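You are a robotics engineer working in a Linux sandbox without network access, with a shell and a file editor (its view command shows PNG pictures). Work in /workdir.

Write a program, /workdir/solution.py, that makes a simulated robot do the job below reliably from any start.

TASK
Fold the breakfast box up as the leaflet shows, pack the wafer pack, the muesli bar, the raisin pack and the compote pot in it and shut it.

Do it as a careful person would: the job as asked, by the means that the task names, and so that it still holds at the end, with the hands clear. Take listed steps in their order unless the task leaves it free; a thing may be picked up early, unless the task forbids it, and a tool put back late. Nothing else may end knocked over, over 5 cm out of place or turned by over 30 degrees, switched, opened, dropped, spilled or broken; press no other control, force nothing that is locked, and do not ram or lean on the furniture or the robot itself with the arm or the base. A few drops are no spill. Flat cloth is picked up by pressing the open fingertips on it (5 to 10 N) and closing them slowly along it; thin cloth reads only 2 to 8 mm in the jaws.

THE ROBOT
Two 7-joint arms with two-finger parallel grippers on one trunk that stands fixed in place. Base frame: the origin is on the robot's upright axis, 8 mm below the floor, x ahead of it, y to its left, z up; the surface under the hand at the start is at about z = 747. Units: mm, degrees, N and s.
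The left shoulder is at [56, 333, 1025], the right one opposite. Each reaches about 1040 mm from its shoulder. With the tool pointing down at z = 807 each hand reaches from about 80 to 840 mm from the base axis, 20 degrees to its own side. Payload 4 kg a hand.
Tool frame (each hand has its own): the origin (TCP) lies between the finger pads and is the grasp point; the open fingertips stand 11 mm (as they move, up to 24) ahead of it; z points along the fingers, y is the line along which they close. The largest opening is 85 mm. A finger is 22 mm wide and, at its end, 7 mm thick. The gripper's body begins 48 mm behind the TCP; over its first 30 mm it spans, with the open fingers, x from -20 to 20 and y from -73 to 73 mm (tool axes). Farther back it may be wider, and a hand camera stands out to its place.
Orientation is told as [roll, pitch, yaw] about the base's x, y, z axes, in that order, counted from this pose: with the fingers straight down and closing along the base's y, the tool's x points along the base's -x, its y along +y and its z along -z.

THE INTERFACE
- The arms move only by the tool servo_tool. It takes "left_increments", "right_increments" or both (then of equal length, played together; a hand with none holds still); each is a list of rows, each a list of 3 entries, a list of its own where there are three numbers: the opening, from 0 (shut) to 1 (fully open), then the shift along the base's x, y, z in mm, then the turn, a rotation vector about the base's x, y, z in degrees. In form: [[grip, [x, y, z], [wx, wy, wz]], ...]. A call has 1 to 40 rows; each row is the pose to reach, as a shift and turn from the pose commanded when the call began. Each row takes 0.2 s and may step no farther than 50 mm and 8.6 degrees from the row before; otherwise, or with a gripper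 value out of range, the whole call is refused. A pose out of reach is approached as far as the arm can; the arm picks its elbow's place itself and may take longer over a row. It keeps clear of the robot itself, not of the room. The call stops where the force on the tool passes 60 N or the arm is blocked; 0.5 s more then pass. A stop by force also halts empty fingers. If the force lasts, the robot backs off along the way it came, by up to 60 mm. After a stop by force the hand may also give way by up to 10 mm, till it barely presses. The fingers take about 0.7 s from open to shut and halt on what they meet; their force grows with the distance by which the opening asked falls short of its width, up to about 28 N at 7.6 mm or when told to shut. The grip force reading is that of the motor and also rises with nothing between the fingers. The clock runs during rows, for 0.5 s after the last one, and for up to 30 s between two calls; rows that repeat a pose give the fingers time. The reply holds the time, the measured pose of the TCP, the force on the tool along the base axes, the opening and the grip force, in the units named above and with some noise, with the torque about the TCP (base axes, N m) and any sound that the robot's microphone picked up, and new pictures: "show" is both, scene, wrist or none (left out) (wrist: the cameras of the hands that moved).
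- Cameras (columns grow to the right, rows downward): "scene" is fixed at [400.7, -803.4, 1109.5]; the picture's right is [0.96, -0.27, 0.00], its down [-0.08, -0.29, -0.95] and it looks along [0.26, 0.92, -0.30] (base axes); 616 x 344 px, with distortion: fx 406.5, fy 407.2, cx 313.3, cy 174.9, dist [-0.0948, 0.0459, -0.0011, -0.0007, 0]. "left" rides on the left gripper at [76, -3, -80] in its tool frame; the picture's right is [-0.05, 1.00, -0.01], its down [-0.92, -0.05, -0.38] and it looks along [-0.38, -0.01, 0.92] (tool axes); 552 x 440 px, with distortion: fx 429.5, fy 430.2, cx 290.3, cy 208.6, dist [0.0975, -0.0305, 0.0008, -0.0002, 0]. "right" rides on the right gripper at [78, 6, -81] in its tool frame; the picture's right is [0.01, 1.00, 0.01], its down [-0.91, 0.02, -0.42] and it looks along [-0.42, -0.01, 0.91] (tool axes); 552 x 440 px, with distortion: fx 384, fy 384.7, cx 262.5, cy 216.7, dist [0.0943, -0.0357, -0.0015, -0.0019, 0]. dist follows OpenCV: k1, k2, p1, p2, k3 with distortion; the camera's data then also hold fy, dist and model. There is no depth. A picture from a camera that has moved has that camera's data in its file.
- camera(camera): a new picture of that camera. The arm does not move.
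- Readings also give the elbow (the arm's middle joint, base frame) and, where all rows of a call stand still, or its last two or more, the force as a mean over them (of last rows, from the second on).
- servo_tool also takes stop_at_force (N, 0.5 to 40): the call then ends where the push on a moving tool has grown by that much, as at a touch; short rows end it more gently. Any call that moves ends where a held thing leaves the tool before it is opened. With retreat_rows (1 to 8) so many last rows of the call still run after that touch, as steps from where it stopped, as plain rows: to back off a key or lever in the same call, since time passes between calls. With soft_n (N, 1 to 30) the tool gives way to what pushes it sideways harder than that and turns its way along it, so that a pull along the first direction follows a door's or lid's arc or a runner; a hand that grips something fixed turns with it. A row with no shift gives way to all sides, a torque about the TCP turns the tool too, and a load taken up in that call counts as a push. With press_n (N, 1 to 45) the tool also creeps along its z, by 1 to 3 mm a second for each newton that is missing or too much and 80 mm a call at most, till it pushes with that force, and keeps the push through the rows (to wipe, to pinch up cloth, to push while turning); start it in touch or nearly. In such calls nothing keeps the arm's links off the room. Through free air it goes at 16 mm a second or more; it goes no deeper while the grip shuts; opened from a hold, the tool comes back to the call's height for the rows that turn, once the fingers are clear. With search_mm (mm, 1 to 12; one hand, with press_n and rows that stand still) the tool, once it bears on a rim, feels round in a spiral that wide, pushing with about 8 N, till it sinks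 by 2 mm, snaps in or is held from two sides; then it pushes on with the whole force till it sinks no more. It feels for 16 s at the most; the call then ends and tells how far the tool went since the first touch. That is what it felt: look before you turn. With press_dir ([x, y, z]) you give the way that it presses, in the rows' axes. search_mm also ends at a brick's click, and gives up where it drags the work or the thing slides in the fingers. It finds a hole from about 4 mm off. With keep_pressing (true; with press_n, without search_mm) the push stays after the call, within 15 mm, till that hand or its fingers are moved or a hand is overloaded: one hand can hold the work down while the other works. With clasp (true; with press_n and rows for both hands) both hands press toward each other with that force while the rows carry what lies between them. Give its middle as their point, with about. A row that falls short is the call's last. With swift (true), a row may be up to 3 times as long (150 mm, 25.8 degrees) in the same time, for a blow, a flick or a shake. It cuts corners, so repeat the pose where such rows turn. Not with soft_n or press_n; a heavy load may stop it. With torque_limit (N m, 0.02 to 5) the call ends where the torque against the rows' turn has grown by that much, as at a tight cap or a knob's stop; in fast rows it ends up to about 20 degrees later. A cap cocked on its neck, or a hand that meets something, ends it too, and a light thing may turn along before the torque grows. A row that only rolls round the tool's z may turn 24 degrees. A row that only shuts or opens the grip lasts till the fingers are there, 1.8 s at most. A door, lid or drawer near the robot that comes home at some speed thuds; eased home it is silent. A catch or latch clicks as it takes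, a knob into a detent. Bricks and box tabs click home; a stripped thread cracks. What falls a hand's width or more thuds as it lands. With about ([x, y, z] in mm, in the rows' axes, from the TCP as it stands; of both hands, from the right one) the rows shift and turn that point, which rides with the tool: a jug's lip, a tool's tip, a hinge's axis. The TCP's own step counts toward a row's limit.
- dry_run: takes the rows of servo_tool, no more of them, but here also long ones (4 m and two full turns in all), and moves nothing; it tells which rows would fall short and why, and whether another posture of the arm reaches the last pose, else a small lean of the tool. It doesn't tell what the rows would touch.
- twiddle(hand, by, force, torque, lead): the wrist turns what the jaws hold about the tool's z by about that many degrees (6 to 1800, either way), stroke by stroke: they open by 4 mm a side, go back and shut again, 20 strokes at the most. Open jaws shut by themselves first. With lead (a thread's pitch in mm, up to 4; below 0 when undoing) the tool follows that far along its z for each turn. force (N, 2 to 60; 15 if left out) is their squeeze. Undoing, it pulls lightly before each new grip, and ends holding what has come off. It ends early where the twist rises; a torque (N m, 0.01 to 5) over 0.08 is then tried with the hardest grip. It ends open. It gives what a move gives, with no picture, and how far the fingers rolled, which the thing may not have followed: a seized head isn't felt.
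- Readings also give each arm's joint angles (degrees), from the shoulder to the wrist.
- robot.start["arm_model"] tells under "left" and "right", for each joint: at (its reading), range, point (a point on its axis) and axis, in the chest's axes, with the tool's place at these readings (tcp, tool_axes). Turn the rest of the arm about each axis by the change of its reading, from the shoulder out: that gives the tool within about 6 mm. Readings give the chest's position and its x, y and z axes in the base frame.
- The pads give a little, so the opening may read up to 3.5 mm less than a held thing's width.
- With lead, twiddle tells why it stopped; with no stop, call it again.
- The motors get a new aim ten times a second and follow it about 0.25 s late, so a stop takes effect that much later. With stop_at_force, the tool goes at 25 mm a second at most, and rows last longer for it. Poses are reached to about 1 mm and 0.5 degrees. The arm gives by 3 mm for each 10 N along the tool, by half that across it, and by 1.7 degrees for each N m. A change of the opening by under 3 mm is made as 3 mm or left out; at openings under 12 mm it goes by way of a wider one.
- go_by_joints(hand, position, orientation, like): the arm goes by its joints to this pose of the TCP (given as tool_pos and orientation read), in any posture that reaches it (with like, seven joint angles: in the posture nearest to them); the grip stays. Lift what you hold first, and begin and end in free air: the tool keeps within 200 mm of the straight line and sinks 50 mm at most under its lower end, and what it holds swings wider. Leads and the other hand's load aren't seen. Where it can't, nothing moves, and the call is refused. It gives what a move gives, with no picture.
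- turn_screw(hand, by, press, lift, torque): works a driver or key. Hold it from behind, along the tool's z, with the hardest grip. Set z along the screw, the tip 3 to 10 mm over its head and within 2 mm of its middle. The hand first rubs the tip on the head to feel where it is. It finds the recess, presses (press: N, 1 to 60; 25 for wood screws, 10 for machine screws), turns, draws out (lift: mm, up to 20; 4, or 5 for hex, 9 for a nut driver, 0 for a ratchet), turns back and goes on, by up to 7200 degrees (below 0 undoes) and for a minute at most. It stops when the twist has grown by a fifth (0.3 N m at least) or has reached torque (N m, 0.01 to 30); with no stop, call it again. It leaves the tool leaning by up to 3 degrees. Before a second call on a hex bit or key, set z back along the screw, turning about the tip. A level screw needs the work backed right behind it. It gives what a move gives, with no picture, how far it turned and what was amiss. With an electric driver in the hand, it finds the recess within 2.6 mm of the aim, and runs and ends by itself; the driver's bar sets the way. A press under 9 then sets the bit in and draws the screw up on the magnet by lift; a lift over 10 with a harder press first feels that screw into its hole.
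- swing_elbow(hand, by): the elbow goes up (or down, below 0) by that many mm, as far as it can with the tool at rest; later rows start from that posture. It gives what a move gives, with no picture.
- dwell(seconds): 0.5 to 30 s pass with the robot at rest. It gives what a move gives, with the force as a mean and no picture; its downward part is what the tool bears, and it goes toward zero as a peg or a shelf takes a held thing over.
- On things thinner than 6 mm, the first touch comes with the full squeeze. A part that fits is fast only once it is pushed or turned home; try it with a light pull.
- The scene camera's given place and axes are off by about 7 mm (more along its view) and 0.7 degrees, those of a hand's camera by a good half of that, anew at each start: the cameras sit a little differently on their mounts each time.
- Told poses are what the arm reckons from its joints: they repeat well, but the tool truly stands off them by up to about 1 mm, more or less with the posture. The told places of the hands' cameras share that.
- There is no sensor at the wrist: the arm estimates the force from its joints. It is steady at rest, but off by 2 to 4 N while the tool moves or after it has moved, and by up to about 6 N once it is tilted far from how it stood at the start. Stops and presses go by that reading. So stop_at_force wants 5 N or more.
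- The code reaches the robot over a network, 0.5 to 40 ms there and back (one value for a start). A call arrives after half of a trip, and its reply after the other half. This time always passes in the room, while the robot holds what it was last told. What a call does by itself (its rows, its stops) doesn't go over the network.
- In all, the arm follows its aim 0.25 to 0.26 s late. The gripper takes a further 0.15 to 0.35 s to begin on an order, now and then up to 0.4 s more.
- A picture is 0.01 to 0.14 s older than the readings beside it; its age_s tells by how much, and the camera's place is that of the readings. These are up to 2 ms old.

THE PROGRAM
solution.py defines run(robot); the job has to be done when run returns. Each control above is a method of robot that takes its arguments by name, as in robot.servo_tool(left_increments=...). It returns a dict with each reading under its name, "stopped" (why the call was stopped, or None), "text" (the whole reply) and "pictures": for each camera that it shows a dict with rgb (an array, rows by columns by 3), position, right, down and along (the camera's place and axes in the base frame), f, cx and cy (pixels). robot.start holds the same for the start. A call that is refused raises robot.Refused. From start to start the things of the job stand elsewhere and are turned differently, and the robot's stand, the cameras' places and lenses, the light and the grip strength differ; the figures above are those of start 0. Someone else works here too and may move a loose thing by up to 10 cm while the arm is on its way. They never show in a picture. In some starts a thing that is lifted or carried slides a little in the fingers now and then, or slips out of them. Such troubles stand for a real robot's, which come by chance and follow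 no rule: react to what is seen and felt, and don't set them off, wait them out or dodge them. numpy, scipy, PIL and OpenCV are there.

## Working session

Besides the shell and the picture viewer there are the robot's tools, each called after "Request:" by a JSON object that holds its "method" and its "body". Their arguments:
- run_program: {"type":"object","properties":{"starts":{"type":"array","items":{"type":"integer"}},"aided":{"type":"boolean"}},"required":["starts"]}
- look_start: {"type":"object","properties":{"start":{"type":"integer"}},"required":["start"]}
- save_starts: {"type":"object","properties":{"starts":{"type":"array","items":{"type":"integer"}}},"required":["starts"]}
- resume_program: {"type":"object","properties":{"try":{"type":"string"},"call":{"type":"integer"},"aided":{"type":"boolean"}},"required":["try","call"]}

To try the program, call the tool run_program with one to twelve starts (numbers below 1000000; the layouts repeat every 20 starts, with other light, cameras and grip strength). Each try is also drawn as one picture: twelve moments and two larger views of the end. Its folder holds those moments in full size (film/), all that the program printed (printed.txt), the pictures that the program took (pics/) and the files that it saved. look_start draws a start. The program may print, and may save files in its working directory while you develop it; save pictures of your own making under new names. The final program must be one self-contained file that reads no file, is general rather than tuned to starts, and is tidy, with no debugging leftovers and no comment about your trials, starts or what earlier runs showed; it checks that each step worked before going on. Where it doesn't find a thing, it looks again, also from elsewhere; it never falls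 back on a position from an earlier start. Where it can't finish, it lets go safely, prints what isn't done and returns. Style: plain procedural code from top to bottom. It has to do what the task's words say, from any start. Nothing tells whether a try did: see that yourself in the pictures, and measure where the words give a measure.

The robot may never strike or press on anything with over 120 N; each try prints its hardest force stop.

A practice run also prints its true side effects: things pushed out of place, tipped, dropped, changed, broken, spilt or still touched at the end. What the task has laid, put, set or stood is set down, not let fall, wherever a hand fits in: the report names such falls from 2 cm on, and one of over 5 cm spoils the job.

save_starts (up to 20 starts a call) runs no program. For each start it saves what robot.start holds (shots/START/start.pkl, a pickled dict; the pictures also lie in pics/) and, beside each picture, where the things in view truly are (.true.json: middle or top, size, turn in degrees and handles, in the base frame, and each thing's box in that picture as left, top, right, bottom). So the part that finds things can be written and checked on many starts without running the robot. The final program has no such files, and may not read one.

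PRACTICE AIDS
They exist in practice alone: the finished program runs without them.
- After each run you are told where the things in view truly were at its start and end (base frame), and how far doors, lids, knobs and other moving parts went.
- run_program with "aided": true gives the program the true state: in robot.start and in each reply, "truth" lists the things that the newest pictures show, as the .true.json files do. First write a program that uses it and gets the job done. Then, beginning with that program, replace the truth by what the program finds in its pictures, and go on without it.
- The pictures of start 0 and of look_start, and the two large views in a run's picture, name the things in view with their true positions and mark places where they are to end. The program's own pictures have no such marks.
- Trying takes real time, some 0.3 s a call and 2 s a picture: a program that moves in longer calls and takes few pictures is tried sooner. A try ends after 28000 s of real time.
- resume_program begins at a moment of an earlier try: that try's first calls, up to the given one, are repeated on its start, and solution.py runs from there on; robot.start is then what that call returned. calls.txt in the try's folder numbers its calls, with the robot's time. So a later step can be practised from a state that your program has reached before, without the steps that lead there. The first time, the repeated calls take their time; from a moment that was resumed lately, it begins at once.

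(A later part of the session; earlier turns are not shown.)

```bash
cd /workdir && cat dev/j2.py
```

```text
# ---------------------------------------------------------------- folding

def look_at_box(end, v, *crease):
    """The hand of that end looks at the box about v, and the box frame is set anew. Gives the picture.
    crease: a panel that was just bent, with the least and the most angle that it may stand at."""
    hand = S[ENDS[end]]

    def fits():
        for searches in ((14, 6), (6, 3)):
            if crease:
                measure(pic, *crease)
            share = fit_box([pic], searches=searches)
        return share > 0.6 - 0.05 * attempt

    if "far side" in S["angles"] and "far side" not in S["locked"]:
        S["angles"]["far side"] = min(S["angles"]["far side"], 76)  # seen edge-on, its sag would pass for a shift of the box
    for attempt in range(5):
        z = lean(end * (20, 8)[attempt % 2]) + 0.15 * U
        travel(hand, looking(hand, world([0, v, 20]), 400 + 25 * attempt, tips_at([0, 0, 0], z)[1]), 130)
        pic, box, angles = take(hand), S["box"], dict(S["angles"])
        if fits():
            return pic
        set_box(*box)
        S["angles"] = dict(angles)
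        search_box([pic], box[2] + np.arange(-45, 46, 3))
        if np.linalg.norm(S["box"][:2] - box[:2]) > 200 or not fits():
            set_box(*box)
            S["angles"] = angles
    raise RuntimeError("the box was lost from sight")


def angle_of(name, least, most, end, v):
    look_at_box(end, v, name, least, most)
    return S["angles"][name]


def hold(end, v, force, tilt=25):
    """The hand of that end pins the card to the table at v; the other hand then sees where it lies."""
    hand, z = S[ENDS[end]], lean(end * tilt)
    for _ in range(3):
        spot, above = world([0, v, 0]), tips_at([0, v, 12], z)
        travel(hand, above, 130, step=30)
        pressed = forced(hand, tips_at([0, v, 2.5], z), -force * W)
        S["pinning"], S["hold"] = (hand, pressed, above), (end, v, force, tilt)
        stopped = move({hand: [tips_at([0, v, 3], z), pressed]}, step=8)["stopped"]
        move({hand: S["cmd"][hand]}, hold=3, press_n=force, press_dir=[0, 0, -1], keep_pressing=True)
        look_at_box(-end, v - 60 * end)
        if not stopped and np.linalg.norm(world([0, v, 0]) - spot) < 10:
            return
        lift_off(120)
        look_at_box(-end, v - 60 * end)
    raise RuntimeError("the box couldn't be held down")


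def lift_off(by):
    hand, pressed, above = S.pop("pinning")
    S["cmd"][hand] = pressed
    move({hand: raised(above, 8)}, step=15)
    true_up(hand)
    move({hand: raised(above, by)})


def keep_hold():
    """Pins the card anew if the holding hand has been knocked off it."""
    if S["last"][S["pinning"][0] + "_contact_force"][2] < 15:
        lift_off(110)
        look_at_box(*S["hold"][:2])
        hold(*S["hold"])


def unhold(end, v):
    lift_off(110)
    look_at_box(end, v + 60 * end)


def raise_edge(hand, hinge, out, along, radius, x, push, lift, rest=0.0, shut=True):
    """Lifts a flat panel by its cut edge: two fingertips press on that edge and step down it in turn as it rises."""
    def at(finger, angle, below, n, up, rise, ahead, opening=36, off=0):
        closing = unit(along * 42 + W * rise - out * ahead)
        facing = unit((out - closing * (out @ closing)) * [1, 1, 0])
        facing = unit(facing - closing * (facing @ closing))
        z = np.cross(closing, facing)
        edge = hinge + (radius + off) * np.cos(np.radians(angle)) * out + (radius * np.sin(np.radians(angle)) - below) * W
        middle = edge + 21 * finger * along + 11 * facing - closing * finger * (opening / 2 + 3)
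        return forced(hand, tips_at(middle, -z * np.sign(z[2]), facing * np.sign(facing @ x), opening), up * W - n * out)

    step = np.degrees(np.arcsin(7 / radius))
    if rest < step:
        travel(hand, at(1, 0, -8, 0, 0, -1, 5, off=10), 115, step=30)
        move({hand: [at(1, 0, 0, 0, -3, -1, 5, off=8), at(1, 0, 0.5, 0, -4, -1, 5), at(1, 0, 0.5, push, -4, -1, 5)]}, step=5)
        move({hand: [at(1, step, 0, push, lift / 2, 7, 5), at(1, step, 0, push, lift / 2, 7, 0),
                     at(-1, step, 7, 0.8 * push, lift / 2, 7, -5)]}, step=4, turn=3)
    else:
        travel(hand, at(-1, min(rest, 40), 7, 0, 0, 7, -5, off=20), 115, step=30)
    arc = [(a, k) for a, k in ((14, 1), (22, 1), (30, 0.7), (38, 0.35), (47, 0)) if a > min(rest, 40)]
    move({hand: [at(-1, a, 7, 0.7 * push, lift, 7 * k, -5 * k, 36 * k if shut else 36) for a, k in arc]}, step=radius / 7)


def crease(end, name, middle, along, x, wanted, seconds):
    """Raises a panel and bends it on so far that it springs back to about the wanted angle."""
    hand, (_, out, place, outline) = S[ENDS[end]], PANELS[name]
    radius = (np.array(outline) @ out[:2]).max() - place
    hinge, top, rest = out * place + middle, wanted / 0.72 + 31, 0.0

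    def at(angle, force, r=radius - 10):
        turn = rot(np.cross(out, W), angle)
        point = hinge - 34 * along + 1.5 * W + turn @ (r * out - 1.5 * W)
        return forced(hand, corner_at(point, -out, 0.17 * along - W, x), force * turn @ W)

    for _ in range(4):
        keep_hold()
        raise_edge(hand, hinge, out, along, radius, x, 15, 3, rest)
        move({hand: [at(a, 6) for a in np.linspace(60, top, 6)]}, step=12)
        wait(seconds)
        clear = at(0.4 * top, 0, radius + 5)
        move({hand: [at(a, 0) for a in np.linspace(top - 20, 0.5 * top, 4)] + [clear, raised(clear, 50)]}, step=20)
        S["angles"].update({ear: -13 for ear, (parent, *_) in PANELS.items() if parent == name})
        rest = angle_of(name, 0, wanted + 14, end, hinge[1] + 45 * end)
        if rest > wanted - 8:
            return
        top += min(wanted - rest, 8) * (rest > wanted / 2)
    raise RuntimeError(f"the {name} of the box wouldn't stay up")


def fold_ear(end, side):
    """The finger starts low and rises as it goes round: the side wall mustn't tip in, or the ear's corner jams on the floor."""
    hand, name, z = S[ENDS[end]], f"{SIDES[side]} {ENDS[end]} ear", lean(8 * end)

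    def at(angle, gap=0):
        turn = rot(np.cross(side * U, W), 90) @ rot(np.cross(end * V, W), angle)
        face, hinge = turn @ W, [side * 97, end * 83.2, np.interp(angle, [0, 90], [11, 27])]
        point = hinge + turn @ (np.interp(angle, [50, 100], [48, 40]) * end * V)
        return tips_at(point - face * (1.5 + gap + 11 * abs(face[0]) + 10 * abs(face[1])), z)

    for _ in range(3):
        keep_hold()
        travel(hand, at(-60, 8), 120, step=30)
        if move({hand: [at(a) for a in np.linspace(-45, 155, 14)]}, step=15, stop_at_force=16)["stopped"]:
            move({hand: [at(10, 8), raised(at(10, 8), 75)]}, step=20)
        else:
            wait(3)
            move({hand: [at(135), at(110, 8), raised(at(110, 8), 65)]}, step=20)
        if angle_of(name, -30, 110, end, 60 * end) > 65:
            S["locked"].append(name)
            return
    raise RuntimeError(f"the {name} of the box wouldn't stay in")


def fold_sides_and_ears():
    hold(-1, -15, 42)
    crease(1, "far side", 6 * V, -V, U, 88, 4)
    unhold(-1, -15)
    hold(1, 15, 42)
    crease(-1, "near side", -6 * V, V, U, 88, 4)
    lift_off(8)
    hold(1, 45, 35)
    fold_ear(-1, 1)
    fold_ear(-1, -1)
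    unhold(1, 45)
    hold(-1, -68, 38, 32)
    fold_ear(1, -1)
    fold_ear(1, 1)


def right_sides():
    hand = S["front"]
    for side in SIDES:
        way = [forced(hand, corner_at([side * u, 55, w], -side * U, lean(10)), -side * n * U)
               for u, w, n in ((120, 40, 0), (97, 40, 4), (110, 42, 0), (110, 95, 0))]
        travel(hand, way[0], 125, step=30)
        move({hand: way[1:] + [tips_at([0, 110, 100], lean(10))]})


def raise_front_wall():
    """Bends the front wall up far enough for a finger to get under it."""
    hand, rest = S["front"], 0.0
    for _ in range(4):
        keep_hold()
        raise_edge(hand, 86.6 * V, V, U, 109.7, V, 12, 1.5, rest, shut=False)
        move({hand: [corner_at(86.6 * V + rot(U, a) @ (100 * V), -V, x=V, opening=36) for a in (54, 64)]}, step=15, hold=3)
        move({hand: corner_at([0, 205, 85], -V, x=V, opening=36)})
        rest = angle_of("front wall", 0, 45, 1, 50)
        if rest > 15:
            return
    raise RuntimeError("the front wall couldn't be raised")


def roll_front_wall():
    """Creases the wall's top in the fork of the fingers, stands the wall up, rolls it over the ears and pinches the tabs home."""
    hand = S["front"]

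    def outer(v, w, tilt, opening, force=(0, 0, 0)):
        return jaws_at(1, v, w, tilt, opening, force, finger=1)

    def behind_wall(angle, tilt, opening):
        turn = rot(U, angle)
        return outer(*([0, 86.6, 1.5] + turn @ [0, 47, 0] + 1.5 * turn[2, 1] * V)[1:], tilt, opening, 5 * turn @ W)

    travel(hand, outer(210, 80, 40, 50), 130)
    move({hand: outer(204, 22, 40, 50)})
    move({hand: [outer(170, 24, 40, 50), outer(128, 31, 40, 50), outer(128, 31, 40, 28), outer(128.5, 30.5, 40, 6)]}, step=15, hold=1)
    move({hand: [jaws_at(1, 131, 28, 20, 6), jaws_at(1, 135, 24, 0, 6), jaws_at(1, 138, 14, -40, 6, (0, 2, -6))]}, step=15)
    wait(3)
    move({hand: [jaws_at(1, 140, 26, 15, 6), jaws_at(1, 146, 28, 25, 45), outer(150, 10, 45, 85)]}, step=15)
    move({hand: [behind_wall(a, tilt, 85) for a, tilt in ((10, 45), (30, 52), (50, 60), (70, 66), (88, 66))]}, step=12)
    move({hand: [behind_wall(89, 68, opening) for opening in range(82, 45, -4)]}, hold=1)
    move({hand: [outer(89, 47, 40, 47, (0, -2, -3)), outer(89, 45, 15, 46, -8 * W), outer(89, 42, 0, 44, -8 * W)]}, turn=5)
    for w, opening in ((29, 37), (22, 26), (3, 27)):
        move({hand: outer(88.5, w, 0, opening, -opening / 6 * W)}, step=4, hold=1)
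    move({hand: [outer(88.5, 3, 0, 18, -4 * W), jaws_at(1, 83.2, 3, 0, 0, -4 * W)]}, step=3, hold=2)
    for push in (9, 16, 22):
        pinched = move({hand: jaws_at(1, 83.2, 3, 0, 0, (0, push, -6))}, step=2, hold=4)[hand + "_opening"]
        if pinched < 11:
            break
    move({hand: [jaws_at(1, 83.2, 3, 0, 0), jaws_at(1, 83.2, 8, 0, 30)]}, hold=4)
    move({hand: [jaws_at(1, 83.2, 75, 0, 30), jaws_at(1, 82, 70, 0, 0)]}, hold=3)
    move({hand: [jaws_at(1, 82, 57, 0, 0), jaws_at(1, 82, 56, 0, 0, -20 * W)]}, step=4)
    move({hand: jaws_at(1, 82, 110, 0, 0)})
    if not 6 < pinched < 12:
        raise RuntimeError("the front wall's tabs didn't go into their slots")
    for name in ("front wall", "wall top", "inner wall", "far side", "near side", "far front ear", "near front ear"):
        S["angles"][name] = 89.7
        S["locked"].append(name)


def fold_front_wall():
    right_sides()
    raise_front_wall()
    roll_front_wall()
    look_at_box(1, 40)
    unhold(-1, -68)


def fold_wings_and_flap():
    look_at_box(-1, -260)
    hold(1, -200, 42, 20)
    crease(-1, "flap", 0 * U, U, -V, 50, 0.5)
    for side in SIDES.values():
        crease(-1, side + " wing", -236 * V, V, U, 96, 4)
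    S["locked"] += ["flap", "far wing", "near wing", "lid"]
    unhold(1, -200)


def lift_lid():
    """Takes the lid by its flap and swings it up, so that it stays far enough off the table for a hand to get under it."""
    hand = S["back"]

    def on_flap(wall, opening, depth):
        angles = np.cumsum([wall, 0.3 * wall, S["angles"]["flap"] - 0.4 * wall])
        lengths = np.array([53, 163, depth])
        return jaws_at(-1, -86.6 - lengths @ np.cos(np.radians(angles)), 1.5 + lengths @ np.sin(np.radians(angles)), 90 - angles[2], opening)

    for _ in range(3):
        rest = S["angles"].get("back wall", 0)
        travel(hand, on_flap(rest, 34, 110), 160)
        move({hand: on_flap(rest, 34, 22)}, step=20)
        if move({hand: on_flap(rest, 0, 20)}, hold=4)[hand + "_opening"] > 1.5:
            move({hand: [on_flap(wall, 0, 20) for wall in np.linspace(rest, 65, 9)[1:]]}, step=20, hold=4)
            move({hand: [on_flap(wall, 0, 20) for wall in (57, 49, 42)]}, step=20)
            move({hand: on_flap(42, 30, 20)}, hold=4)
            move({hand: [on_flap(42, 30, 70), jaws_at(-1, -330, 240, 30, 30)]}, step=25)
            return
        move({hand: [on_flap(rest, 34, 22), on_flap(rest, 34, 110)]}, step=10)
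        angle_of("flap", 0, 90, -1, -300)
    raise RuntimeError("the lid couldn't be taken by its flap")


def push_back_wall_up():
    """Gets under the lid and stands the back wall up with one finger, while the other bears the lid."""
    hand = S["back"]
    move({hand: [jaws_at(-1, -385, 130, 60, 0), jaws_at(-1, -340, 30, 68, 0)]}, step=25)
    move({hand: [jaws_at(-1, *(-86.6 * V - rot(U, -a) @ (r * V))[1:], 68, 0) for a, r in ((10, 185), (25, 175), (40, 165), (55, 150))]}, step=20)
    move({hand: jaws_at(-1, -135, 112, 72, 80, finger=-1)}, step=8)
    move({hand: jaws_at(-1, -88.1, 38, 72, 80, 6 * V, finger=1)}, step=8)
    wait(5)
    move({hand: [jaws_at(-1, -150, 38, 72, 80, finger=1), jaws_at(-1, -260, 38, 72, 40, finger=1)]}, step=20)
    move({hand: [jaws_at(-1, -330, 70, 65, 40), jaws_at(-1, -340, 250, 30, 85)]})


def raise_lid():
    for _ in range(3):
        hold(1, 0, 30, 15)
        if S["angles"].get("back wall", 0) < 15:
            lift_lid()
        push_back_wall_up()
        lift_off(110)
        S["angles"].update({"back wall": 40, "lid": 8})
        if angle_of("back wall", 0, 70, 1, -40) > 25:
            return
        S["angles"]["lid"] = 0
    raise RuntimeError("the lid wouldn't stay up")


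# ---------------------------------------------------------------- packing and shutting

def see_packed(name):
    """The food's corners in the box frame, as the front hand sees them; None if it isn't in the box where it was put."""
    pic = look_at_box(1, 0)
    place, fit = fit_food([pic], name, S["food"][name], 30, FLOOR)
    if fit < 0.6 or np.abs(in_box([*place[:2], 0])[:2]).max() > 85:
        return None
    S["food"][name] = place
    return in_box(food_corners(name, place))


def shove(name, side):
    """Pushes a long pack toward that side wall, leaving room for the lid's wing. Gives how far from the middle it then begins."""
    hand, width = S["front"], S["food"][name][4]
    for attempt in range(5):
        corners = see_packed(name)
        if corners is None:
            break
        inner, v = (corners[:, 0] * side).min(), corners[:, 1].mean()
        if inner > 73 - width - attempt:
            return inner
        way = [corner_at([side * u, v, w], side * U, opening=40) for u, w in ((inner - 6, 9), (79 - width, 9), (74 - width, 10), (74 - width, 70))]
        travel(hand, way[0], 120, step=30)
        move({hand: way[1:3]}, step=6)
        move({hand: way[3]})
        S["food"][name][:2] = world([side * (76 - width / 2), v, 0])[:2]
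    raise RuntimeError(f"the {name} couldn't be pushed aside in the box")


def pack(name, u, face, along):
    """Sets the food in the box at u, its length that way, and its outer face at v = face (0: in the middle)."""
    for _ in range(6):
        stand_back(*HANDS)
        taken = pick_up(name, True)
        if taken is None:
            if not park(name):
                break
            continue
        hand, grasp = taken
        goal, x = world([u, face - np.sign(face) * S["food"][name][4] / 2, 0]), S["axes"] @ along
        stands = set_down(name, hand, grasp, goal, np.degrees(np.arctan2(x[1], x[0])), FLOOR)
        put_by(hand)
        stand_back(hand)
        if see_packed(name) is not None and stands:
            return
        find_food(name)
    raise RuntimeError(f"the {name} couldn't be set in the box")


def pack_food():
    """The long packs go along the side walls, and the small things in the lane between them."""
    for name, side in ((WAFERS, -1), (BAR, 1)):
        pack(name, side * (53 - S["food"][name][4] / 2), 0, V)
        shove(name, side)
    lane = (shove(BAR, 1) - shove(WAFERS, -1)) / 2
    pack(RAISINS, lane, -69, U)
    pack(POT, lane, 44, U)
    for name in FOOD:
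        if see_packed(name) is None:
            raise RuntimeError(f"the {name} isn't to be seen in the box")


def tuck_lid_in():
    """The back hand bends the lid over between its two fingers, while the front hand steadies the box and then tucks the flap in."""
    front, back = S["front"], S["back"]

    def finger(v, w, force=(0, 0, 0)):
        return forced(front, corner_at([0, v, w], -V, lean(42)), force)

    def bending(angle, force=(0, 6, -2)):
        above = 16.5 + 1.5 * np.tan(np.radians(angle / 2))
        return jaws_at(-1, -88.1, 38, 90 - angle + np.degrees(np.arcsin(above * np.sin(np.radians(angle)) / 80)), 80, force, finger=1)

    move({front: [finger(110, 100), finger(100, 30), finger(88.6, 30)]})
    move({back: [jaws_at(-1, -340, 250, 30, 80), jaws_at(-1, -330, 80, 65, 80), jaws_at(-1, -260, 38, 72, 80, finger=1)]})
    move({back: jaws_at(-1, -125, 38, 72, 80, finger=1)}, step=20)
    move({back: jaws_at(-1, -88.1, 38, 72, 80, 6 * V, finger=1)}, step=8)
    move({back: [bending(a) for a in (30, 45, 60)]}, turn=4)
    move({front: [finger(115, 40), finger(115, 125), finger(88, 118)]}, step=20)
    move({front: [finger(82, 100, -2 * V), finger(76, 84, -4 * V), finger(67, 72, -6 * V)], back: [bending(a) for a in (62, 66, 70)]}, step=6)
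    move({front: finger(71, 59, -7 * V), back: bending(79, (0, 7, -6))}, step=4)
    move({front: [finger(90, 62), finger(95, 105), finger(55, 105)]}, step=15)
    move({front: finger(62, 56, -8 * W), back: bending(88)}, step=6)
    wait(5)
    move({front: finger(70, 120), back: jaws_at(-1, -130, 100, 14, 80, finger=1)}, step=10)
    stand_back(back)


def stands_out(pic):
    """The share of a strip round the box's outline that shows card, where it has the table behind it."""
    mask = draw_solids(pic["light"].shape, [project(pic, world(c)) for c in folded(S["angles"]).values()])
    strip = (cv2.dilate(mask, np.ones((19, 19))) - cv2.dilate(mask, np.ones((9, 9)))) * pic["open"] > 0.9
    counted = over_table(pic, np.argwhere(strip)[:, ::-1])
    return (card_map(pic)[strip][counted] > 0.6).sum() / max(counted.sum(), 1)


def is_shut():
    """Whether no card shows past the outline of a shut box, seen from the front and slantwise from the back."""
    hand = S["back"]
    S["angles"].update({"back wall": 88, "lid": 92, "flap": 88, "far back ear": 90, "near back ear": 90})
    S["locked"] = list(PANELS)
    pics = [look_at_box(1, 0)]
    stand_back(S["front"])
    travel(hand, looking(hand, world([0, 0, 50]), 480, tips_at([0, 0, 0], lean(-55) + 0.3 * U)[1]), 260)
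    pics.append(take(hand))
    stand_back(hand)
    return max(map(stands_out, pics)) < 0.04


def shut_lid():
    for _ in range(4):
        tuck_lid_in()
        wait(10)
        if is_shut():
            return
    raise RuntimeError("the lid wouldn't stay shut")


# ---------------------------------------------------------------- the job

STEPS = [
    (survey, "finding the box and the food"),
    (make_room, "making room"),
    (slide_blank, "drawing the box into reach"),
    (fold_sides_and_ears, "folding the sides and their ears"),
    (fold_front_wall, "folding and locking the front wall"),
    (fold_wings_and_flap, "folding the lid's wings and flap"),
    (raise_lid, "raising the back wall and the lid"),
    (pack_food, "packing the food"),
    (shut_lid, "shutting the box"),
]


def let_go():
    if S["held"]:
        put_by(S["held"])
    if "pinning" in S:
        lift_off(110)
    for hand in HANDS:
        release(hand)
    stand_back(*HANDS)


def run(robot):
    begin(robot)
    for number, (step, _) in enumerate(STEPS):
        try:
            step()
        except (RuntimeError, robot.Refused) as trouble:
            print(f"Stopped: {trouble}. Not done: {', '.join(what for _, what in STEPS[number:])}.")
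            let_go()
            return
    print("The box is folded, packed and shut.")
```

Request:
{"method": "resume_program", "body": {"try": "055_start10", "call": 642, "aided": true}}

```text
start 10: the program ran to its end; ended at 1383 s after 304 calls; force stops 0; side effects: bb bar broken; picture: runs/057_start10/film.png
truly, at the start (base frame, mm): breakfast box middle [465.0, -18.0, 748.0], turned 180.0 degrees; wafer pack middle [352.0, 321.0, 757.0], turned 93.0 degrees; breakfast box inside top [465.0, -20.0, 749.0], turned 180.0 degrees; muesli bar middle [638.0, 262.0, 755.0], turned 2.0 degrees; raisin pack middle [282.0, -214.0, 757.0], turned -127.0 degrees; compote pot middle [463.0, -476.0, 758.0], turned -58.0 degrees; breakfast box lid middle [463.0, -239.0, 748.0], turned to 0.0 degrees (shut 90.0, open 0.0); breakfast box back wall middle [464.0, -131.0, 748.0], turned to -0.0 degrees (shut 90.0, open 0.0); breakfast box left lid wing middle [576.0, -244.0, 748.0], turned to 0.0 degrees (shut 90.0, open 0.0); breakfast box inner wall middle [466.0, 154.0, 748.0], turned to -0.0 degrees (shut 90.0, open 0.0); breakfast box left back ear middle [587.0, -132.0, 748.0], turned to 0.0 degrees (shut 90.0, open 0.0); breakfast box wall top middle [466.0, 125.0, 748.0], turned to -0.0 degrees (shut 90.0, open 0.0); breakfast box left front ear middle [589.0, 94.0, 748.0], turned to -0.0 degrees (shut 90.0, open 0.0); breakfast box front wall middle [466.0, 95.0, 748.0], turned to -0.0 degrees (shut 90.0, open 0.0); breakfast box lid flap middle [463.0, -343.0, 748.0], turned to 0.0 degrees (shut 90.0, open 0.0); breakfast box right lid wing middle [351.0, -242.0, 748.0], turned to 0.0 degrees (shut 90.0, open 0.0)
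truly, at the end (base frame, mm): wafer pack middle [358.0, 89.0, 760.0], turned -89.0 degrees; muesli bar middle [473.0, 92.0, 758.0], turned 92.0 degrees; compote pot middle [462.0, -476.0, 758.0], turned -58.0 degrees; breakfast box lid flap middle [418.0, -150.0, 922.0], turned to 44.0 degrees (shut 90.0, open 0.0); breakfast box lid middle [416.0, -94.0, 841.0], turned to 7.2 degrees (shut 90.0, open 0.0); breakfast box inner wall middle [409.0, 170.0, 775.0], turned to 93.4 degrees (shut 90.0, open 0.0); breakfast box right lid wing middle [326.0, -84.0, 857.0], turned to 95.2 degrees (shut 90.0, open 0.0)
truly, parts that move: breakfast box lid turns from 90 (shut) to 0 (open) degrees: 0 at the start, 0 to 21 on the way, 7.2 at the end; breakfast box back wall turns from 90 (shut) to 0 (open) degrees: -0 at the start, -0 to 90.5 on the way, 39.2 at the end; breakfast box left lid wing turns from 90 (shut) to 0 (open) degrees: 0 at the start, 0 to 168.7 on the way, 97.6 at the end; breakfast box inner wall turns from 90 (shut) to 0 (open) degrees: -0 at the start, -0.5 to 108.1 on the way, 93.4 at the end; breakfast box left back ear turns from 90 (shut) to 0 (open) degrees: 0 at the start, -32.3 to 147.2 on the way, 85 at the end; breakfast box wall top turns from 90 (shut) to 0 (open) degrees: -0 at the start, -0.1 to 101.5 on the way, 85.8 at the end; breakfast box left front ear turns from 90 (shut) to 0 (open) degrees: -0 at the start, -32.4 to 145.7 on the way, 89.6 at the end; breakfast box front wall turns from 90 (shut) to 0 (open) degrees: -0 at the start, -0 to 90.6 on the way, 89.5 at the end
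```

```bash
cd /workdir && WD=900 ./G '^(T|XX)'; cat dev/j1.py
```

```text
# 057_start10
T | 50.60 50.4/0.1~0.1 | 50.35 50.4/0.1~0.0 | 50.10 50.4/0.1~0.1 | 49.85 50.4/0.0~0.0 | 49.60 49.2/0.0~0.0 | 49.35 49.2/0.1~0.0 | 49.10 49.2/0.0~0.0 | 48.85 49.2/0.1~0.0 | 48.60 48.8/0.9~0.2 | 48.35 48.8/0.7~0.2 | 48.10 48.8/0.4~0.3 | 47.85 48.8/1.3~0.3 | 47.60 48.8/2.5~0.2 | 47.35 48.3/2.8~0.3 | 47.10 48.3/3.1~0.2
T | 50.60 50.8/0.1~0.1 | 50.35 50.8/0.0~0.0 | 50.10 49.9/0.1~0.1 | 49.85 49.9/0.1~0.1 | 49.60 49.9/0.1~0.1 | 49.35 49.9/0.1~0.1 | 49.10 48.8/0.1~0.0 | 48.85 48.8/0.1~0.1 | 48.60 48.8/0.1~0.1 | 48.35 48.8/0.0~0.0 | 48.10 48.8/1.5~0.3 | 47.85 48.8/0.8~0.2 | 47.60 48.8/1.8~0.3 | 47.35 48.3/2.6~0.3 | 47.10 48.3/2.9~0.4
T full 46.5 32.4
# ---------------------------------------------------------------- poses

def lean(degrees):
    """The tool's z, in the box frame, of a hand that leans that far toward the front."""
    return -np.array([0, np.sin(np.radians(degrees)), np.cos(np.radians(degrees))])


def tips_at(point, z=-W, x=U, opening=0.0):
    """The pose with the middle between the fingertips at point; all in the box frame."""
    axes = tool_axes(S["axes"] @ z, S["axes"] @ x)
    return world(point) - axes[:, 2] * tip_reach(opening), axes, opening


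def corner_at(point, way, z=-W, x=U, opening=0.0):
    """The pose whose fingertips reach just as low as point, and just as far along way."""
    tcp, axes, _ = tips_at(point, z, x, opening)
    corners = np.array([(a * 11, b * (7 + opening / 2), 0) for a in (-1, 1) for b in (-1, 1)]) @ axes.T
    way = S["axes"] @ way
    return tcp - way * (corners @ way).max() - W * corners[:, 2].min(), axes, opening


def forced(hand, pose, force):
    return pushing(hand, pose, S["axes"] @ np.asarray(force, float))


def jaws_at(end, v, w, tilt, opening, force=(0, 0, 0), finger=0):
    """The hand of that end, leaning outward, with its outer finger (1), inner finger (-1) or middle (0) at v, w."""
    z = lean(end * tilt)
    middle = np.array([0, v, w]) - end * finger * np.cross(U, z) * opening / 2
    return forced(S[ENDS[end]], tips_at(middle, z, U, opening), force)


def upright(yaw=0.0, pitch=0.0, roll=0.0):
    """Tool axes with the fingers down and, at yaw 0, the camera on the side away from the robot."""
    return rot(W, yaw) @ rot(V, -pitch) @ rot(U, roll) @ np.diag([1.0, -1.0, -1.0])


def looking(hand, target, distance, axes):
    pic, (tcp, tool) = S["start"]["pictures"][hand], told_pose(S["start"], hand)
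    sight = (np.array(pic["position"]) + distance * np.array(pic["along"]) - tcp) @ tool
    return np.asarray(target, float) - axes @ sight, axes, 85.0


def raised(pose, by, opening=None):
    return pose[0] + by * W, pose[1], pose[2] if opening is None else opening


def shoulder(hand):
    return np.array(S["start"]["chest position"]) + S["start"]["arm_model"][hand]["point"][1]


def in_reach(hand, pose):
    return 255 < np.linalg.norm(pose[0] - WRIST * pose[1][:, 2] - shoulder(hand)) < 712


def true_up(hand):
    """In free air: makes up for what stops and presses have shifted the robot's own aim."""
    aim, (tcp, axes) = S["cmd"][hand], told_pose(S["last"], hand)
    if np.linalg.norm(tcp - aim[0]) > 2 or Rot.from_matrix(axes @ aim[1].T).magnitude() > 0.017:
        resync(hand)
        move({hand: aim})


def travel(hand, pose, clear, **options):
    """Goes to pose, keeping the TCP at least clear above the table on the way. False if it was stopped."""
    here = S["cmd"][hand]
    way = [raised(p, max(0, S["table"] + clear - p[0][2])) for p in (here, pose)]
    near = np.linalg.norm((here[0] - pose[0])[:2]) < 40
    if move({hand: [pose] if near else way + [pose]}, **{"step": 42, "turn": 8.4, **options})["stopped"]:
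        return False
    true_up(hand)
    return True


def stand_back(*hands):
    move({h: [raised(S["cmd"][h], max(0, S["table"] + 260 - S["cmd"][h][0][2])),
              (np.array([460, 1.45 * shoulder(h)[1], S["table"] + 300]), upright(), 85.0)] for h in hands}, step=42, turn=8.4)


# ---------------------------------------------------------------- looking round

def look_round():
    """Pictures of the whole work top, from several places high above it."""
    pics = []
    stand_back(*HANDS)
    for x, y, distance, pitch in ((560, 520, 520, 20), (760, 230, 600, 45), (480, 230, 570, 10)):
        move({h: looking(h, [x, y * np.sign(shoulder(h)[1]), S["table"]], distance, upright(0, pitch)) for h in HANDS}, step=42, turn=8.4)
        pics += [take(h) for h in HANDS]
    stand_back(*HANDS)
    return pics


def feel_table(hand):
    """The table's height, by a touch on the middle of the blank."""
    travel(hand, tips_at([0, -70, 22]), 120)
    if not move({hand: tips_at([0, -70, -15])}, step=2, stop_at_force=8)["stopped"]:
        raise RuntimeError("the table wasn't felt")
    height = S["cmd"][hand][0][2] - tip_reach(0) - 2.4
    move({hand: tips_at([0, -70, 60])})
    return height


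def survey():
    for hand in HANDS:
        pose = (np.array([460, 1.2 * shoulder(hand)[1], 1060]), upright(), 85.0)
        jump(hand, pose, easy_posture(hand, pose))
    for _ in range(3):
        pics = look_round()
        learn_table_tint(pics)
        set_box(560, 0, 0)
        search_box(pics, range(0, 360, 5))
        if fit_box(pics, cameras=HANDS, height=True) < 0.4:
            continue
        for end in ENDS:
            hand = S[ENDS[end]]
            for yaw, pitch in ((-80, 10), (0, 20), (80, 10)):
                move({hand: looking(hand, world([0, 115 * end - 75, 0]), 400, upright(yaw, pitch))}, step=42, turn=8.4)
                pics.append(take(hand))
            stand_back(hand)
        if fit_box(pics, cameras=HANDS, height=True) > 0.6:
            break
    else:
        raise RuntimeError("the flat box wasn't found")
    learn_card_tint(pics[-6:])
    heights = []
    for hand in HANDS:
        if in_reach(hand, tips_at([0, -70, 100])):
            heights.append(feel_table(hand))
            stand_back(hand)
    S["table"] = min(heights, default=S["table"])
    set_box(*S["box"])
    fit_box(pics, cameras=HANDS, searches=(5, 3))
    pics = [corrected(p) for p in pics]
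    map_table(pics)
    for name in FOOD:
        spot_food(pics, name)
    for name in FOOD:
        if name not in S["food"]:
            find_food(name)


# ---------------------------------------------------------------- handling the food

def spot_food(pics, name):
    """Notes where these pictures show the food; gives the places that might be it, the likeliest first, if they don't."""
    fits = sorted((fit_food(pics, name, spot, 60) for spot in colour_spots(pics, name)), key=lambda f: -f[1])
    if fits and fits[0][1] > 0.7:
        S["food"][name] = fits[0][0]
    return [place for place, fit in fits if fit > 0.15]


def close_up(name, place):
    hand, target = HANDS[int(place[1] < 0)], np.array([*place[:2], S["table"]])
    out = (target - shoulder(hand))[:2]
    for yaw, pitch in ((0, np.clip((np.linalg.norm(out) - 350) / 8, 0, 45)), (30, 45)):
        if name not in S["food"]:
            travel(hand, looking(hand, target, 400, upright(np.degrees(np.arctan2(out[1], out[0])) + yaw, pitch)), 260)
            spot_food([take(hand)], name)
    stand_back(hand)


def find_food(name):
    """Looks where the food was last seen, then all over the table."""
    stand_back(*HANDS)
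    places = [S["food"].pop(name)] if name in S["food"] else []
    for _ in range(3):
        for place in places:
            if name not in S["food"]:
                close_up(name, place)
        if name in S["food"]:
            return
        places = spot_food(look_round(), name)
    raise RuntimeError(f"the {name} wasn't found")


def obstacles(but):
    """Points on all that stands up from the table: the other food and the raised panels."""
    points = [np.zeros((1, 3))]
    rings = [np.split(food_corners(n, p), 2)[1] for n, p in S["food"].items() if n != but]
    for ring in rings + [world(np.split(c, 2)[1]) for c in folded(S["angles"]).values()]:
        rim = np.vstack(np.linspace(ring, np.roll(ring, -1, 0), 80 // len(ring)))
        points += [rim, (rim + ring.mean(0)) / 2]
    points = np.vstack(points)
    return points[np.abs(points[:, 2] - S["table"]) > 5]


def clearance(pose, points):
    """The least distance from the hand (fingers, knuckles, body, camera) to these points."""
    tcp, axes, opening = pose
    local = (points - tcp) @ axes
    local[:, 1] = np.abs(local[:, 1])
    tip, half = tip_reach(opening), opening / 2
    low = np.array([(-11, half, tip - 40), (-20, -half - 31, -75), (-50, -50, -WRIST), (40, -60, -130)])
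    high = np.array([(11, half + 13, tip), (20, half + 31, tip - 40), (50, 50, -70), (110, 60, -65)])
    out = np.maximum(low - local[:, None], local[:, None] - high)
    return (np.linalg.norm(np.maximum(out, 0), axis=2) + np.minimum(out.max(2), 0)).min()


def choose_grasp(name, for_box):
    """The hand and its open pose round the food; for_box, only across its width and nearly upright. None if it's hemmed in."""
    x, y, yaw, length, width, height = S["food"][name]
    turns = [(t, width) for t in range(0, 360, 15 if name == POT else 180)]
    turns += [(t, length) for t in (90, 270) if length < 72 and name != POT and not for_box]
    points, best = obstacles(name), (-np.inf, None, None)
    for turn, across in turns:
        heading = (yaw + turn + 180) % 360 - 180
        for pitch in (0, 10, -10, 20) + (() if for_box else (30, 40, 48)) if abs(heading) < 115 else ():
            for roll, shift, play in [(0, s, p) for s in ((0, -18, 18) if length > 80 else (0,)) for p in (16, 8)] + [(8, 0, 16), (-8, 0, 16)]:
                axes, opening = upright(heading, pitch, roll), min(85, across + play)
                tips = np.array([x, y, S["table"] + 6 + 0.15 * abs(pitch) + 0.3 * abs(roll)]) + rot(W, heading)[:, 0] * (shift + 0.12 * pitch)
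                pose = (tips - axes[:, 2] * tip_reach(across), axes, opening)
                hands = [h for h in HANDS if in_reach(h, pose) and in_reach(h, raised(pose, 70))]
                score = play / 4 - 0.15 * abs(pitch) - 0.4 * abs(roll) - 0.12 * abs(shift) - 0.01 * abs(heading) - (across > width)
                if hands and score > best[0]:
                    gap = clearance(pose, points)
                    score += 2 * min(gap - 5, 0) + 0.2 * min(clearance(pose, S["fence"]) - 15, 0)
                    hand = S["front"] if S["front"] in hands and y * shoulder(S["front"])[1] > 0 else hands[-1 if S["front"] == "left" else 0]
                    best = max(best, (score if gap > 0 else -np.inf, hand, pose), key=lambda b: b[0])
    return best[1:]


def held_width(name, pose):
    corners = food_corners(name, S["food"][name])
    return np.ptp(corners @ unit(pose[1][:, 1] * [1, 1, 0]))


def carry_height(hand, goal):
    """How high the TCP has to be on its way to goal for the hand, and a food in it, to pass over everything."""
    points = obstacles(None)
    way = np.linspace(S["cmd"][hand][0][:2], goal[:2], 50)
    apart = np.linalg.norm(points[:, None, :2] - way, axis=2).min(1)
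    return max(10, (points[:, 2] - S["table"] - 1.2 * np.maximum(apart - 80, 0)).max()) + 42


def squeeze(hand, name, width):
    """Shuts the jaws on a food bit by bit, till they just hold it. They open in between, as they make no smaller change than 3 mm."""
    tcp, axes, _ = S["cmd"][hand]
    step, enough = (0.3, 0.9) if name == WAFERS else (0.6, 2.2)
    for opening in np.arange(width + 1.8, width - 5, -step):
        move({hand: (tcp, axes, opening + 4.5)}, hold=4)
        move({hand: (tcp, axes, opening)}, hold=4)
        if grip_force(hand) > enough and S["last"][hand + "_opening"] < opening + 3:
            return True
    return False


def grips(hand):
    return grip_force(hand) > 0.5


def grip_force(hand):
    return np.mean([wait(0.5)[hand + "_grip_force"] for _ in range(4)])


def pick_up(name, for_box):
    """Takes the food and lifts it a little. Gives the hand and the pose that it took it in, or None if no grasp fits."""
    for _ in range(8):
        hand, pose = choose_grasp(name, for_box)
        if hand is None:
            return None
        travel(hand, raised(pose, 70, 85.0), carry_height(hand, pose[0]))
        before = S["food"][name]
        place, fit = fit_food([take(hand)], name, before, 30)
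        if fit < 0.6:
            find_food(name)
            continue
        S["food"][name] = place
        turn = 0 if name == POT else (place[2] - before[2] + 90) % 180 - 90
        if np.linalg.norm(place[:2] - before[:2]) > 6 or abs(turn) > 5:
            continue
        pose = moved_with(pose, before, place, turn)
        move({hand: raised(pose, 28)}, step=15)
        move({hand: pose}, step=5, stop_at_force=6)
        if S["cmd"][hand][0][2] - pose[0][2] < 5 and squeeze(hand, name, held_width(name, pose)):
            pose = S["cmd"][hand]
            if not move({hand: raised(pose, 12)}, step=6, carrying=True)["stopped"] and grips(hand):
                S["held"] = hand
                return hand, pose
        release(hand)
        find_food(name)
    raise RuntimeError(f"the {name} couldn't be picked up")


def moved_with(pose, origin, goal, turn):
    """The pose after what it holds has gone from origin to goal and turned about the upright."""
    origin, goal = np.array([*origin[:2], 0]), np.array([*goal[:2], 0])
    return goal + rot(W, turn) @ (pose[0] - origin), rot(W, turn) @ pose[1], pose[2]


def release(hand):
    pose = (*S["cmd"][hand][:2], min(85, max(S["last"][hand + "_opening"] + 9, S["cmd"][hand][2])))
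    move({hand: pose}, hold=2)
    S["held"] = None
    move({hand: raised(pose, 70)}, step=15)


def set_down(name, hand, grasp, goal, heading, floor=0.0):
    """Carries the held food to goal, the tool's x toward heading, and lowers it till it stands. False if it got lost or stuck."""
    turn = heading - np.degrees(np.arctan2(grasp[1][1, 0], grasp[1][0, 0]))
    pose = raised(moved_with(grasp, S["food"][name], goal, turn), floor)
    if not (travel(hand, raised(pose, 32), carry_height(hand, goal), step=30, turn=7, carrying=True) and grips(hand)):
        S["food"][name][:2] = S["cmd"][hand][0][:2]
        return False
    move({hand: raised(pose, -1)}, step=5, stop_at_force=6, carrying=True)
    S["food"][name][:3] = *goal[:2], S["food"][name][2] + turn
    return S["cmd"][hand][0][2] - pose[0][2] < 12


# ---------------------------------------------------------------- making room

def footprint(box, rectangles):
    """A map of these rectangles (u from, to, v from, to) with the box at that place."""
    here = S["box"]
    set_box(*box)
    rings = [to_map(world([(u, v, 0) for u in r[:2] for v in r[2:]])) for r in rectangles]
    set_box(*here)
    return draw_solids(S["top"].shape, rings).astype(np.uint8)


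def work_place():
    """Where the box is best folded: square to the robot, on the table, clear of what stands behind it and in reach of both hands."""
    y, yaw = (100, 0) if S["front"] == "left" else (-100, 180)
    behind = (S["top"] == 0) & S["inside"]

    def cost(x):
        overhang = (footprint((x, y, yaw), [(-108, 0, -300, 150)]) & ~S["inside"]).sum()
        return overhang + (footprint((x, y, yaw), [(0, 230, -300, 150)]) & behind).sum() + 2 * abs(x - 480)

    return np.array([min(range(400, 556, 5), key=cost), y, S["box"][2] + (yaw - S["box"][2] + 180) % 360 - 180])


def park(name):
    """Moves the food to the nearest free spot out of the way."""
    for _ in range(4):
        taken = pick_up(name, False)
        if taken is None:
            return False
        hand, grasp = taken
        others = draw_solids(S["top"].shape, [to_map(food_corners(n, p)) for n, p in S["food"].items() if n != name])
        room = cv2.distanceTransform((S["top"] & ~S["busy"] & (others == 0)).astype(np.uint8), cv2.DIST_L2, 5) * MAP_CELL
        grid = level_grid(MAP_CORNER + MAP_HALF, MAP_HALF, MAP_CELL, 0)[..., :2]
        far = np.linalg.norm(grid - shoulder(hand)[:2], axis=2)
        cost = np.linalg.norm(grid - S["food"][name][:2], axis=2) + 20 * np.maximum(66 - room, 0) + 20 * np.maximum(np.abs(far - 500) - 160, 0)
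        stands = set_down(name, hand, grasp, grid[np.unravel_index(cost.argmin(), cost.shape)], 0)
        put_by(hand)
        stand_back(hand)
        if stands:
            return True
        find_food(name)
    raise RuntimeError(f"the {name} couldn't be moved out of the way")


def put_by(hand):
    """Lets go; what the hand may still hold is first lowered onto whatever is under it."""
    pose = S["cmd"][hand]
    above = pose[0][2] - S["table"] - tip_reach(pose[2]) - 6
    if above > 10 and grips(hand):
        move({hand: raised(pose, -above)}, step=5, stop_at_force=8)
    release(hand)


def make_room():
    goal = S["goal"] = work_place()
    S["busy"] = footprint(goal, [(-200, 200, -380, 230), (-70, 130, -480, 320)]) > 0
    for box in np.linspace(S["box"], goal, 12):
        S["busy"] |= footprint(box, [(-165, 165, -310, 160), (-110, 110, -362, 215)]) > 0
    for _ in range(4):
        waiting = [n for n, p in S["food"].items() if (draw_solids(S["top"].shape, [to_map(food_corners(n, p))]) * S["busy"]).any()]
        if all([park(name) for name in waiting]):
            return
    raise RuntimeError("the food round the box couldn't be moved out of the way")


def slide_blank():
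    """Both hands press their fingertips on the blank, as far apart as they can reach, and draw it to the work place."""
    def spot(end, v, w):
        return corner_at([0, v, w], 0 * V, lean(8 * end) + 0.15 * U)

    def spots(w):
        return {S[ENDS[end]]: spot(end, apart[end], w) for end in ENDS}

    for attempt in range(6):
        look_at_box(-1, -130)
        here, miss = S["box"], S["box"] - S["goal"]
        miss[2] = (miss[2] + 180) % 360 - 180
        if np.linalg.norm(miss[:2]) < 10 + 3 * attempt and abs(miss[2]) < 2 + attempt:
            return
        apart = {end: next((v for v in places if in_reach(S[ENDS[end]], spot(end, v, 110))), -80 + 90 * end)
                 for end, places in ((1, (165, 110, 50)), (-1, (-320, -270, -210)))}
        for hand, pose in spots(14).items():
            travel(hand, pose, 120)
        first, ways = spots(2.5), {h: [] for h in HANDS}
        move({h: pushing(h, first[h], -28 * W) for h in HANDS}, step=5)
        for box in np.linspace(here, here - miss, 9)[1:]:
            set_box(*box)
            for hand, pose in spots(2.5).items():
                ways[hand].append(pushing(hand, pose, 12 * unit(pose[0] - first[hand][0]) - 28 * W))
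        move(ways, step=10, turn=3)
        move({h: [spots(4)[h], spots(14)[h], spots(110)[h]] for h in HANDS})
    raise RuntimeError("the box couldn't be drawn into reach")
```

```bash
cd /workdir && cat tmp/sq.py; python3 tmp/sq.py muesli | cut -c1-260 | head -60; cat dev/shim.py
```

```text
import re,glob,sys
for d in sorted(glob.glob('runs/05[35]_*'),key=lambda s:int(s.split('start')[1])):
    out=[];cur=None
    for l in open(d+'/log.txt'):
        m=re.match(r'f pick_up\S* c\d+ (\w+) .*?(\d+)\] uv.* w(\S+)',l)
        if m: cur=[m[1],int(m[2])-float(m[3]),[]]
        m=re.match(r'm squeeze:6.* o(\S+) g(\S+)',l)
        if m: cur[2].append(f"{m[1]}/{m[2]}")
        m=re.match(r'm pick_up:21.* o(\S+) g(\S+)',l)
        if m and cur[0]==sys.argv[1]: out.append(f"w{cur[1]:.0f} n{len(cur[2])} "+' '.join(cur[2][-4:])+f" > {m[1]}/{m[2]}")
    print(d[5:],' | '.join(out))
053_start0 w30 n6 30.0/0 29.6/1 29.2/2 29.2/3 > 29.2/2 | w30 n6 30.4/0 29.6/1 29.6/1 29.2/2 > 29.2/2
053_start1 w30 n7 29.6/0 29.2/1 29.2/2 28.8/2 > 28.8/3 | w30 n7 29.6/0 29.2/0 29.2/1 28.4/1 > 28.8/2
053_start2 w33 n7 33.5/0 32.8/2 32.8/2 32.8/2 > 32.8/2 | w33 n8 32.8/1 32.8/1 32.8/3 32.4/4 > 32.4/4
053_start3 w31 n6 32.0/0 31.3/1 30.9/2 30.3/3 > 30.3/3 | w31 n5 32.3/0 31.6/0 30.9/1 30.9/2 > 30.9/3
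053_start4 w33 n6 33.9/0 33.1/0 32.8/2 32.8/2 > 32.8/2 | w33 n8 32.8/1 32.8/2 31.9/2 31.6/2 > 31.6/3
053_start5 w31 n5 31.2/0 31.2/0 30.8/2 30.4/2 > 30.4/3
053_start6 w33 n9 31.3/0 31.0/1 30.2/2 29.9/2 > 29.9/2
053_start7 w34 n5 34.7/0 34.1/0 33.2/1 32.9/2 > 32.9/2
053_start8 w33 n6 34.3/0 33.2/0 32.8/2 32.3/3 > 32.3/3 | w33 n6 34.3/0 33.2/0 32.8/1 32.3/2 > 32.3/2
053_start9 w33 n7 33.2/1 32.8/1 32.8/2 32.8/4 > 32.8/4 | w33 n7 33.2/1 32.8/2 32.8/2 32.8/4 > 32.8/4
055_start10 w30 n9 28.3/0 27.6/1 27.1/2 27.1/2 > 27.1/3 | w30 n12 26.9/0 26.5/0 26.0/2 25.5/3 > 25.5/3
055_start11 w30 n7 30.3/0 29.6/1 29.6/2 29.2/3 > 29.2/2 | w30 n7 30.3/0 29.6/0 29.2/1 29.2/2 > 29.2/2
055_start12 w30 n6 30.5/0 29.7/1 29.1/2 29.1/2 > 29.1/3
055_start13 w34 n6 34.5/0 33.5/1 32.8/1 32.8/3 > 32.8/3 | w34 n6 34.1/0 33.5/1 32.8/2 32.8/3 > 32.8/4 | w34 n6 33.5/0 33.5/0 33.1/2 32.8/2 > 32.8/2
055_start14 w30 n6 30.4/0 30.0/1 29.6/2 29.6/3 > 29.6/3 | w30 n6 31.2/0 30.8/2 30.8/2 30.4/4 > 30.4/3
055_start15 w35 n7 34.9/0 34.6/1 34.6/2 33.8/2 > 33.8/2 | w35 n6 35.3/0 34.9/0 34.6/1 37.1/0 > 33.8/3
055_start16 w35 n7 35.0/0 34.6/1 33.8/2 33.4/4 > 33.4/4 | w35 n7 35.0/0 34.6/1 33.8/2 33.4/4 > 33.4/4
055_start17 w33 n10 31.9/1 31.3/0 35.1/1 30.4/4 > 30.4/4 | w33 n10 31.3/0 30.7/1 29.3/18 30.4/3 > 30.4/2
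055_start18 w33 n6 33.3/0 32.8/0 32.5/2 32.5/2 > 32.5/2 | w33 n6 32.8/0 32.5/1 32.5/1 31.9/2 > 31.9/3
055_start19 w33 n7 33.3/1 32.8/2 32.8/1 32.3/3 > 32.3/4 | w33 n7 32.8/1 32.8/2 32.8/2 32.3/3 > 32.3/4
import pickle, base64, zlib, sys, types, traceback, time
SHORT={'right side':'Rs','left side':'Ls','right front ear':'Rfe','left front ear':'Lfe','right back ear':'Rbe','left back ear':'Lbe','front wall':'Fw','wall top':'Top','inner wall':'In','back wall':'Bw','lid':'Lid','right lid wing':'Rw','left lid wing':'Lw','lid flap':'Fl'}
D={'calls':0,'truth':{},'shown':{}}
def note(s): open('log.txt','a').write(s+'\n')
def r1(x): return np.round(np.asarray(x,float),1).tolist()
def flat_truth(reply):
    t=reply.get('truth',[])
    return t.get('things',t) if isinstance(t,dict) else t
def true_name(n):
    far,near=('left','right') if S['front']=='left' else ('right','left')
    return 'breakfast box '+n.replace('far',far).replace('near',near).replace('wing','lid wing').replace('flap','lid flap')
def where():
    f=sys._getframe(2); out=[]
    while f and f.f_code.co_name!='run':
        if not f.f_code.co_name.startswith(('_','<')) and f.f_code.co_name not in('move','take','travel','call','fits','angle_of'): out.append(f'{f.f_code.co_name}:{f.f_lineno-f.f_code.co_firstlineno}')
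        f=f.f_back
    return '<'.join(out[:2])
def changes(T):
    s=''
    for n,k in SHORT.items():
        t=T.get('breakfast box '+n)
        if t and abs(t['now']-D['shown'].get(k,0))>1.5: s+=f" {k}={t['now']:.0f}"; D['shown'][k]=t['now']
    b=T.get('breakfast box')
    if b and 'box' in S: s+=f" box{r1(in_box(b['centre'])-[0,0,1.5])} {(b['yaw']-S['box'][2])%360-180:.1f}"+(f" tilt{b['tilt']}" if b.get('tilt') else '')
    return s
def _wrap(robot):
    ns=types.SimpleNamespace(start=robot.start,Refused=robot.Refused)
    for name in ('servo_tool','camera','dry_run','go_by_joints','dwell','swing_elbow'):
        def call(_n=name,**kw):
            r=getattr(robot,_n)(**kw); D['calls']+=1
            if _n=='servo_tool' and 'left the tool' in (r['stopped'] or ''): note('!h '+where()+' '+r['stopped'][:200])
            if _n=='camera':
                D['new']={t['name']:t for t in flat_truth(r)}; D['truth'].update(D['new'])
            return r
        setattr(ns,name,call)
    return ns
_move,_take,_fit_box,_fit_food=move,take,fit_box,fit_food
def move(paths,**k):
    r=_move(paths,**k); w=where(); s=f"m {w} c{D['calls']} t={r['time']:.0f}"
    if 'box' in S:
        for h in paths:
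            p,a=told_pose(r,h); s+=f" {h[0]}{r1(in_box(p+a[:,2]*tip_reach(min(85,r[h+'_opening']))))} F{np.round(np.array(r[h+'_contact_force'])@S['axes']).astype(int).tolist()} o{r[h+'_opening']} g{r[h+'_grip_force']:.0f}"
    if WATCH and any(x in w for x in WATCH):
        T={}
        for c in ('scene',*paths): S['robot'].camera(camera=c); T.update(D['new'])
        s+=changes(T)
    note(s)
    for l in r['text'].split('\n'):
        if 'reach' in l or 'stopped in' in l or 'heard' in l: note(f'!! {w} '+l[:170])
    return r
def take(camera):
    if D.get('aided'):
        for c in ('scene',*HANDS):
            if c!=camera and 'look_at_box' in where() and EXTRA: S['robot'].camera(camera=c)
    p=_take(camera)
    if EXTRA and 'look_at_box' in where():
        for n in PANELS:
            t=D['truth'].get(true_name(n),{}).get('now')
            if t is not None and (abs(t)>2 or n in S['angles']): S['angles'][n]=t
    with open('takes.pkl','ab') as f:
        pickle.dump(dict(call=D['calls'],where=where(),camera=camera,truth=dict(D['truth']),new=list(D['new']),last={k:v for k,v in S['last'].items() if k not in('pictures','truth','text','arm_model')},
            pic={k:v for k,v in p.items() if k in('f','fy','cx','cy','dist','told')},png=cv2.imencode('.png',p['rgb'])[1],S={k:S[k] for k in ('box','table','angles','locked','fix','grey','brown','food') if k in S}),f)
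    return p
def fit_box(pics,*a,**k):
    q=_fit_box(pics,*a,**k)
    if k.get('searches')!=(14,6): note(f"b {where()} c{D['calls']} q={q:.2f} {r1(S['box'])}"+changes(D['truth']))
    return q
def fit_food(pics,name,*a,**k):
    pl,q=_fit_food(pics,name,*a,**k); t=D['truth'].get(name)
    if pl is not None and (q>.5 or 'spot' not in where()): note(f"f {where()} c{D['calls']} {name[:6]} q={q:.2f} {np.round(pl[:5]).astype(int).tolist()} uv{r1(in_box([*pl[:2],0])[:2])}"+(f" err {r1(pl[:2]-t['centre'][:2])} w{pl[4]-t['size'][1]:.1f}" if t else ''))
    return pl,q
_angle_of=angle_of
def angle_of(name,*a):
    v=_angle_of(name,*a); t=D['truth'].get(true_name(name),{}).get('now')
    note(f"a {where()} c{D['calls']} {name} {v:.0f} true {t}"); return v
_measure=measure
def measure(pic,name,*a):
    v=_measure(pic,name,*a)
    if name=='lid': note(f"a {where()} lid {v}")
    return v
_stands_out=stands_out
def stands_out(pic):
    v=_stands_out(pic); note(f"s {pic['camera']} out {v:.3f}"); return v
def run(robot):
    robot=_wrap(robot); begin(robot); first=0; D['aided']='truth' in robot.start
    D['truth'].update({t['name']:t for t in flat_truth(robot.start)})
    steps=[f if callable(f) else f[0] for f in STEPS]
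    if RESUME:
        st=pickle.loads(zlib.decompress(base64.b64decode(RESUME[1]))); D['calls']=st.pop('calls'); S.update(st); names=[f.__name__ for f in steps]; first=names.index(RESUME[0])+1 if RESUME[0] in names else 0
        set_box(*S['box'])
        if S.pop('stale',0): [resync(h) for h in HANDS]
    for f in steps[first:]:
        try: f()
        except Exception as e:
            note('XX '+f.__name__+' '+(repr(e) if isinstance(e,RuntimeError) else traceback.format_exc()[-700:])); return
        S['last']=robot.dwell(seconds=0.5)
        st={k:v for k,v in S.items() if k not in('robot','last')}; st['calls']=D['calls']
        st['start']={**S['start'],'pictures':{c:{k:v for k,v in p.items() if k!='rgb'} for c,p in S['start']['pictures'].items()}}
        open(f'state_{f.__name__}.pkl','wb').write(zlib.compress(pickle.dumps(st)))
        note(f"== {f.__name__} c{D['calls']} t={S['last']['time']:.0f}")
        if f.__name__==UNTIL: break
```

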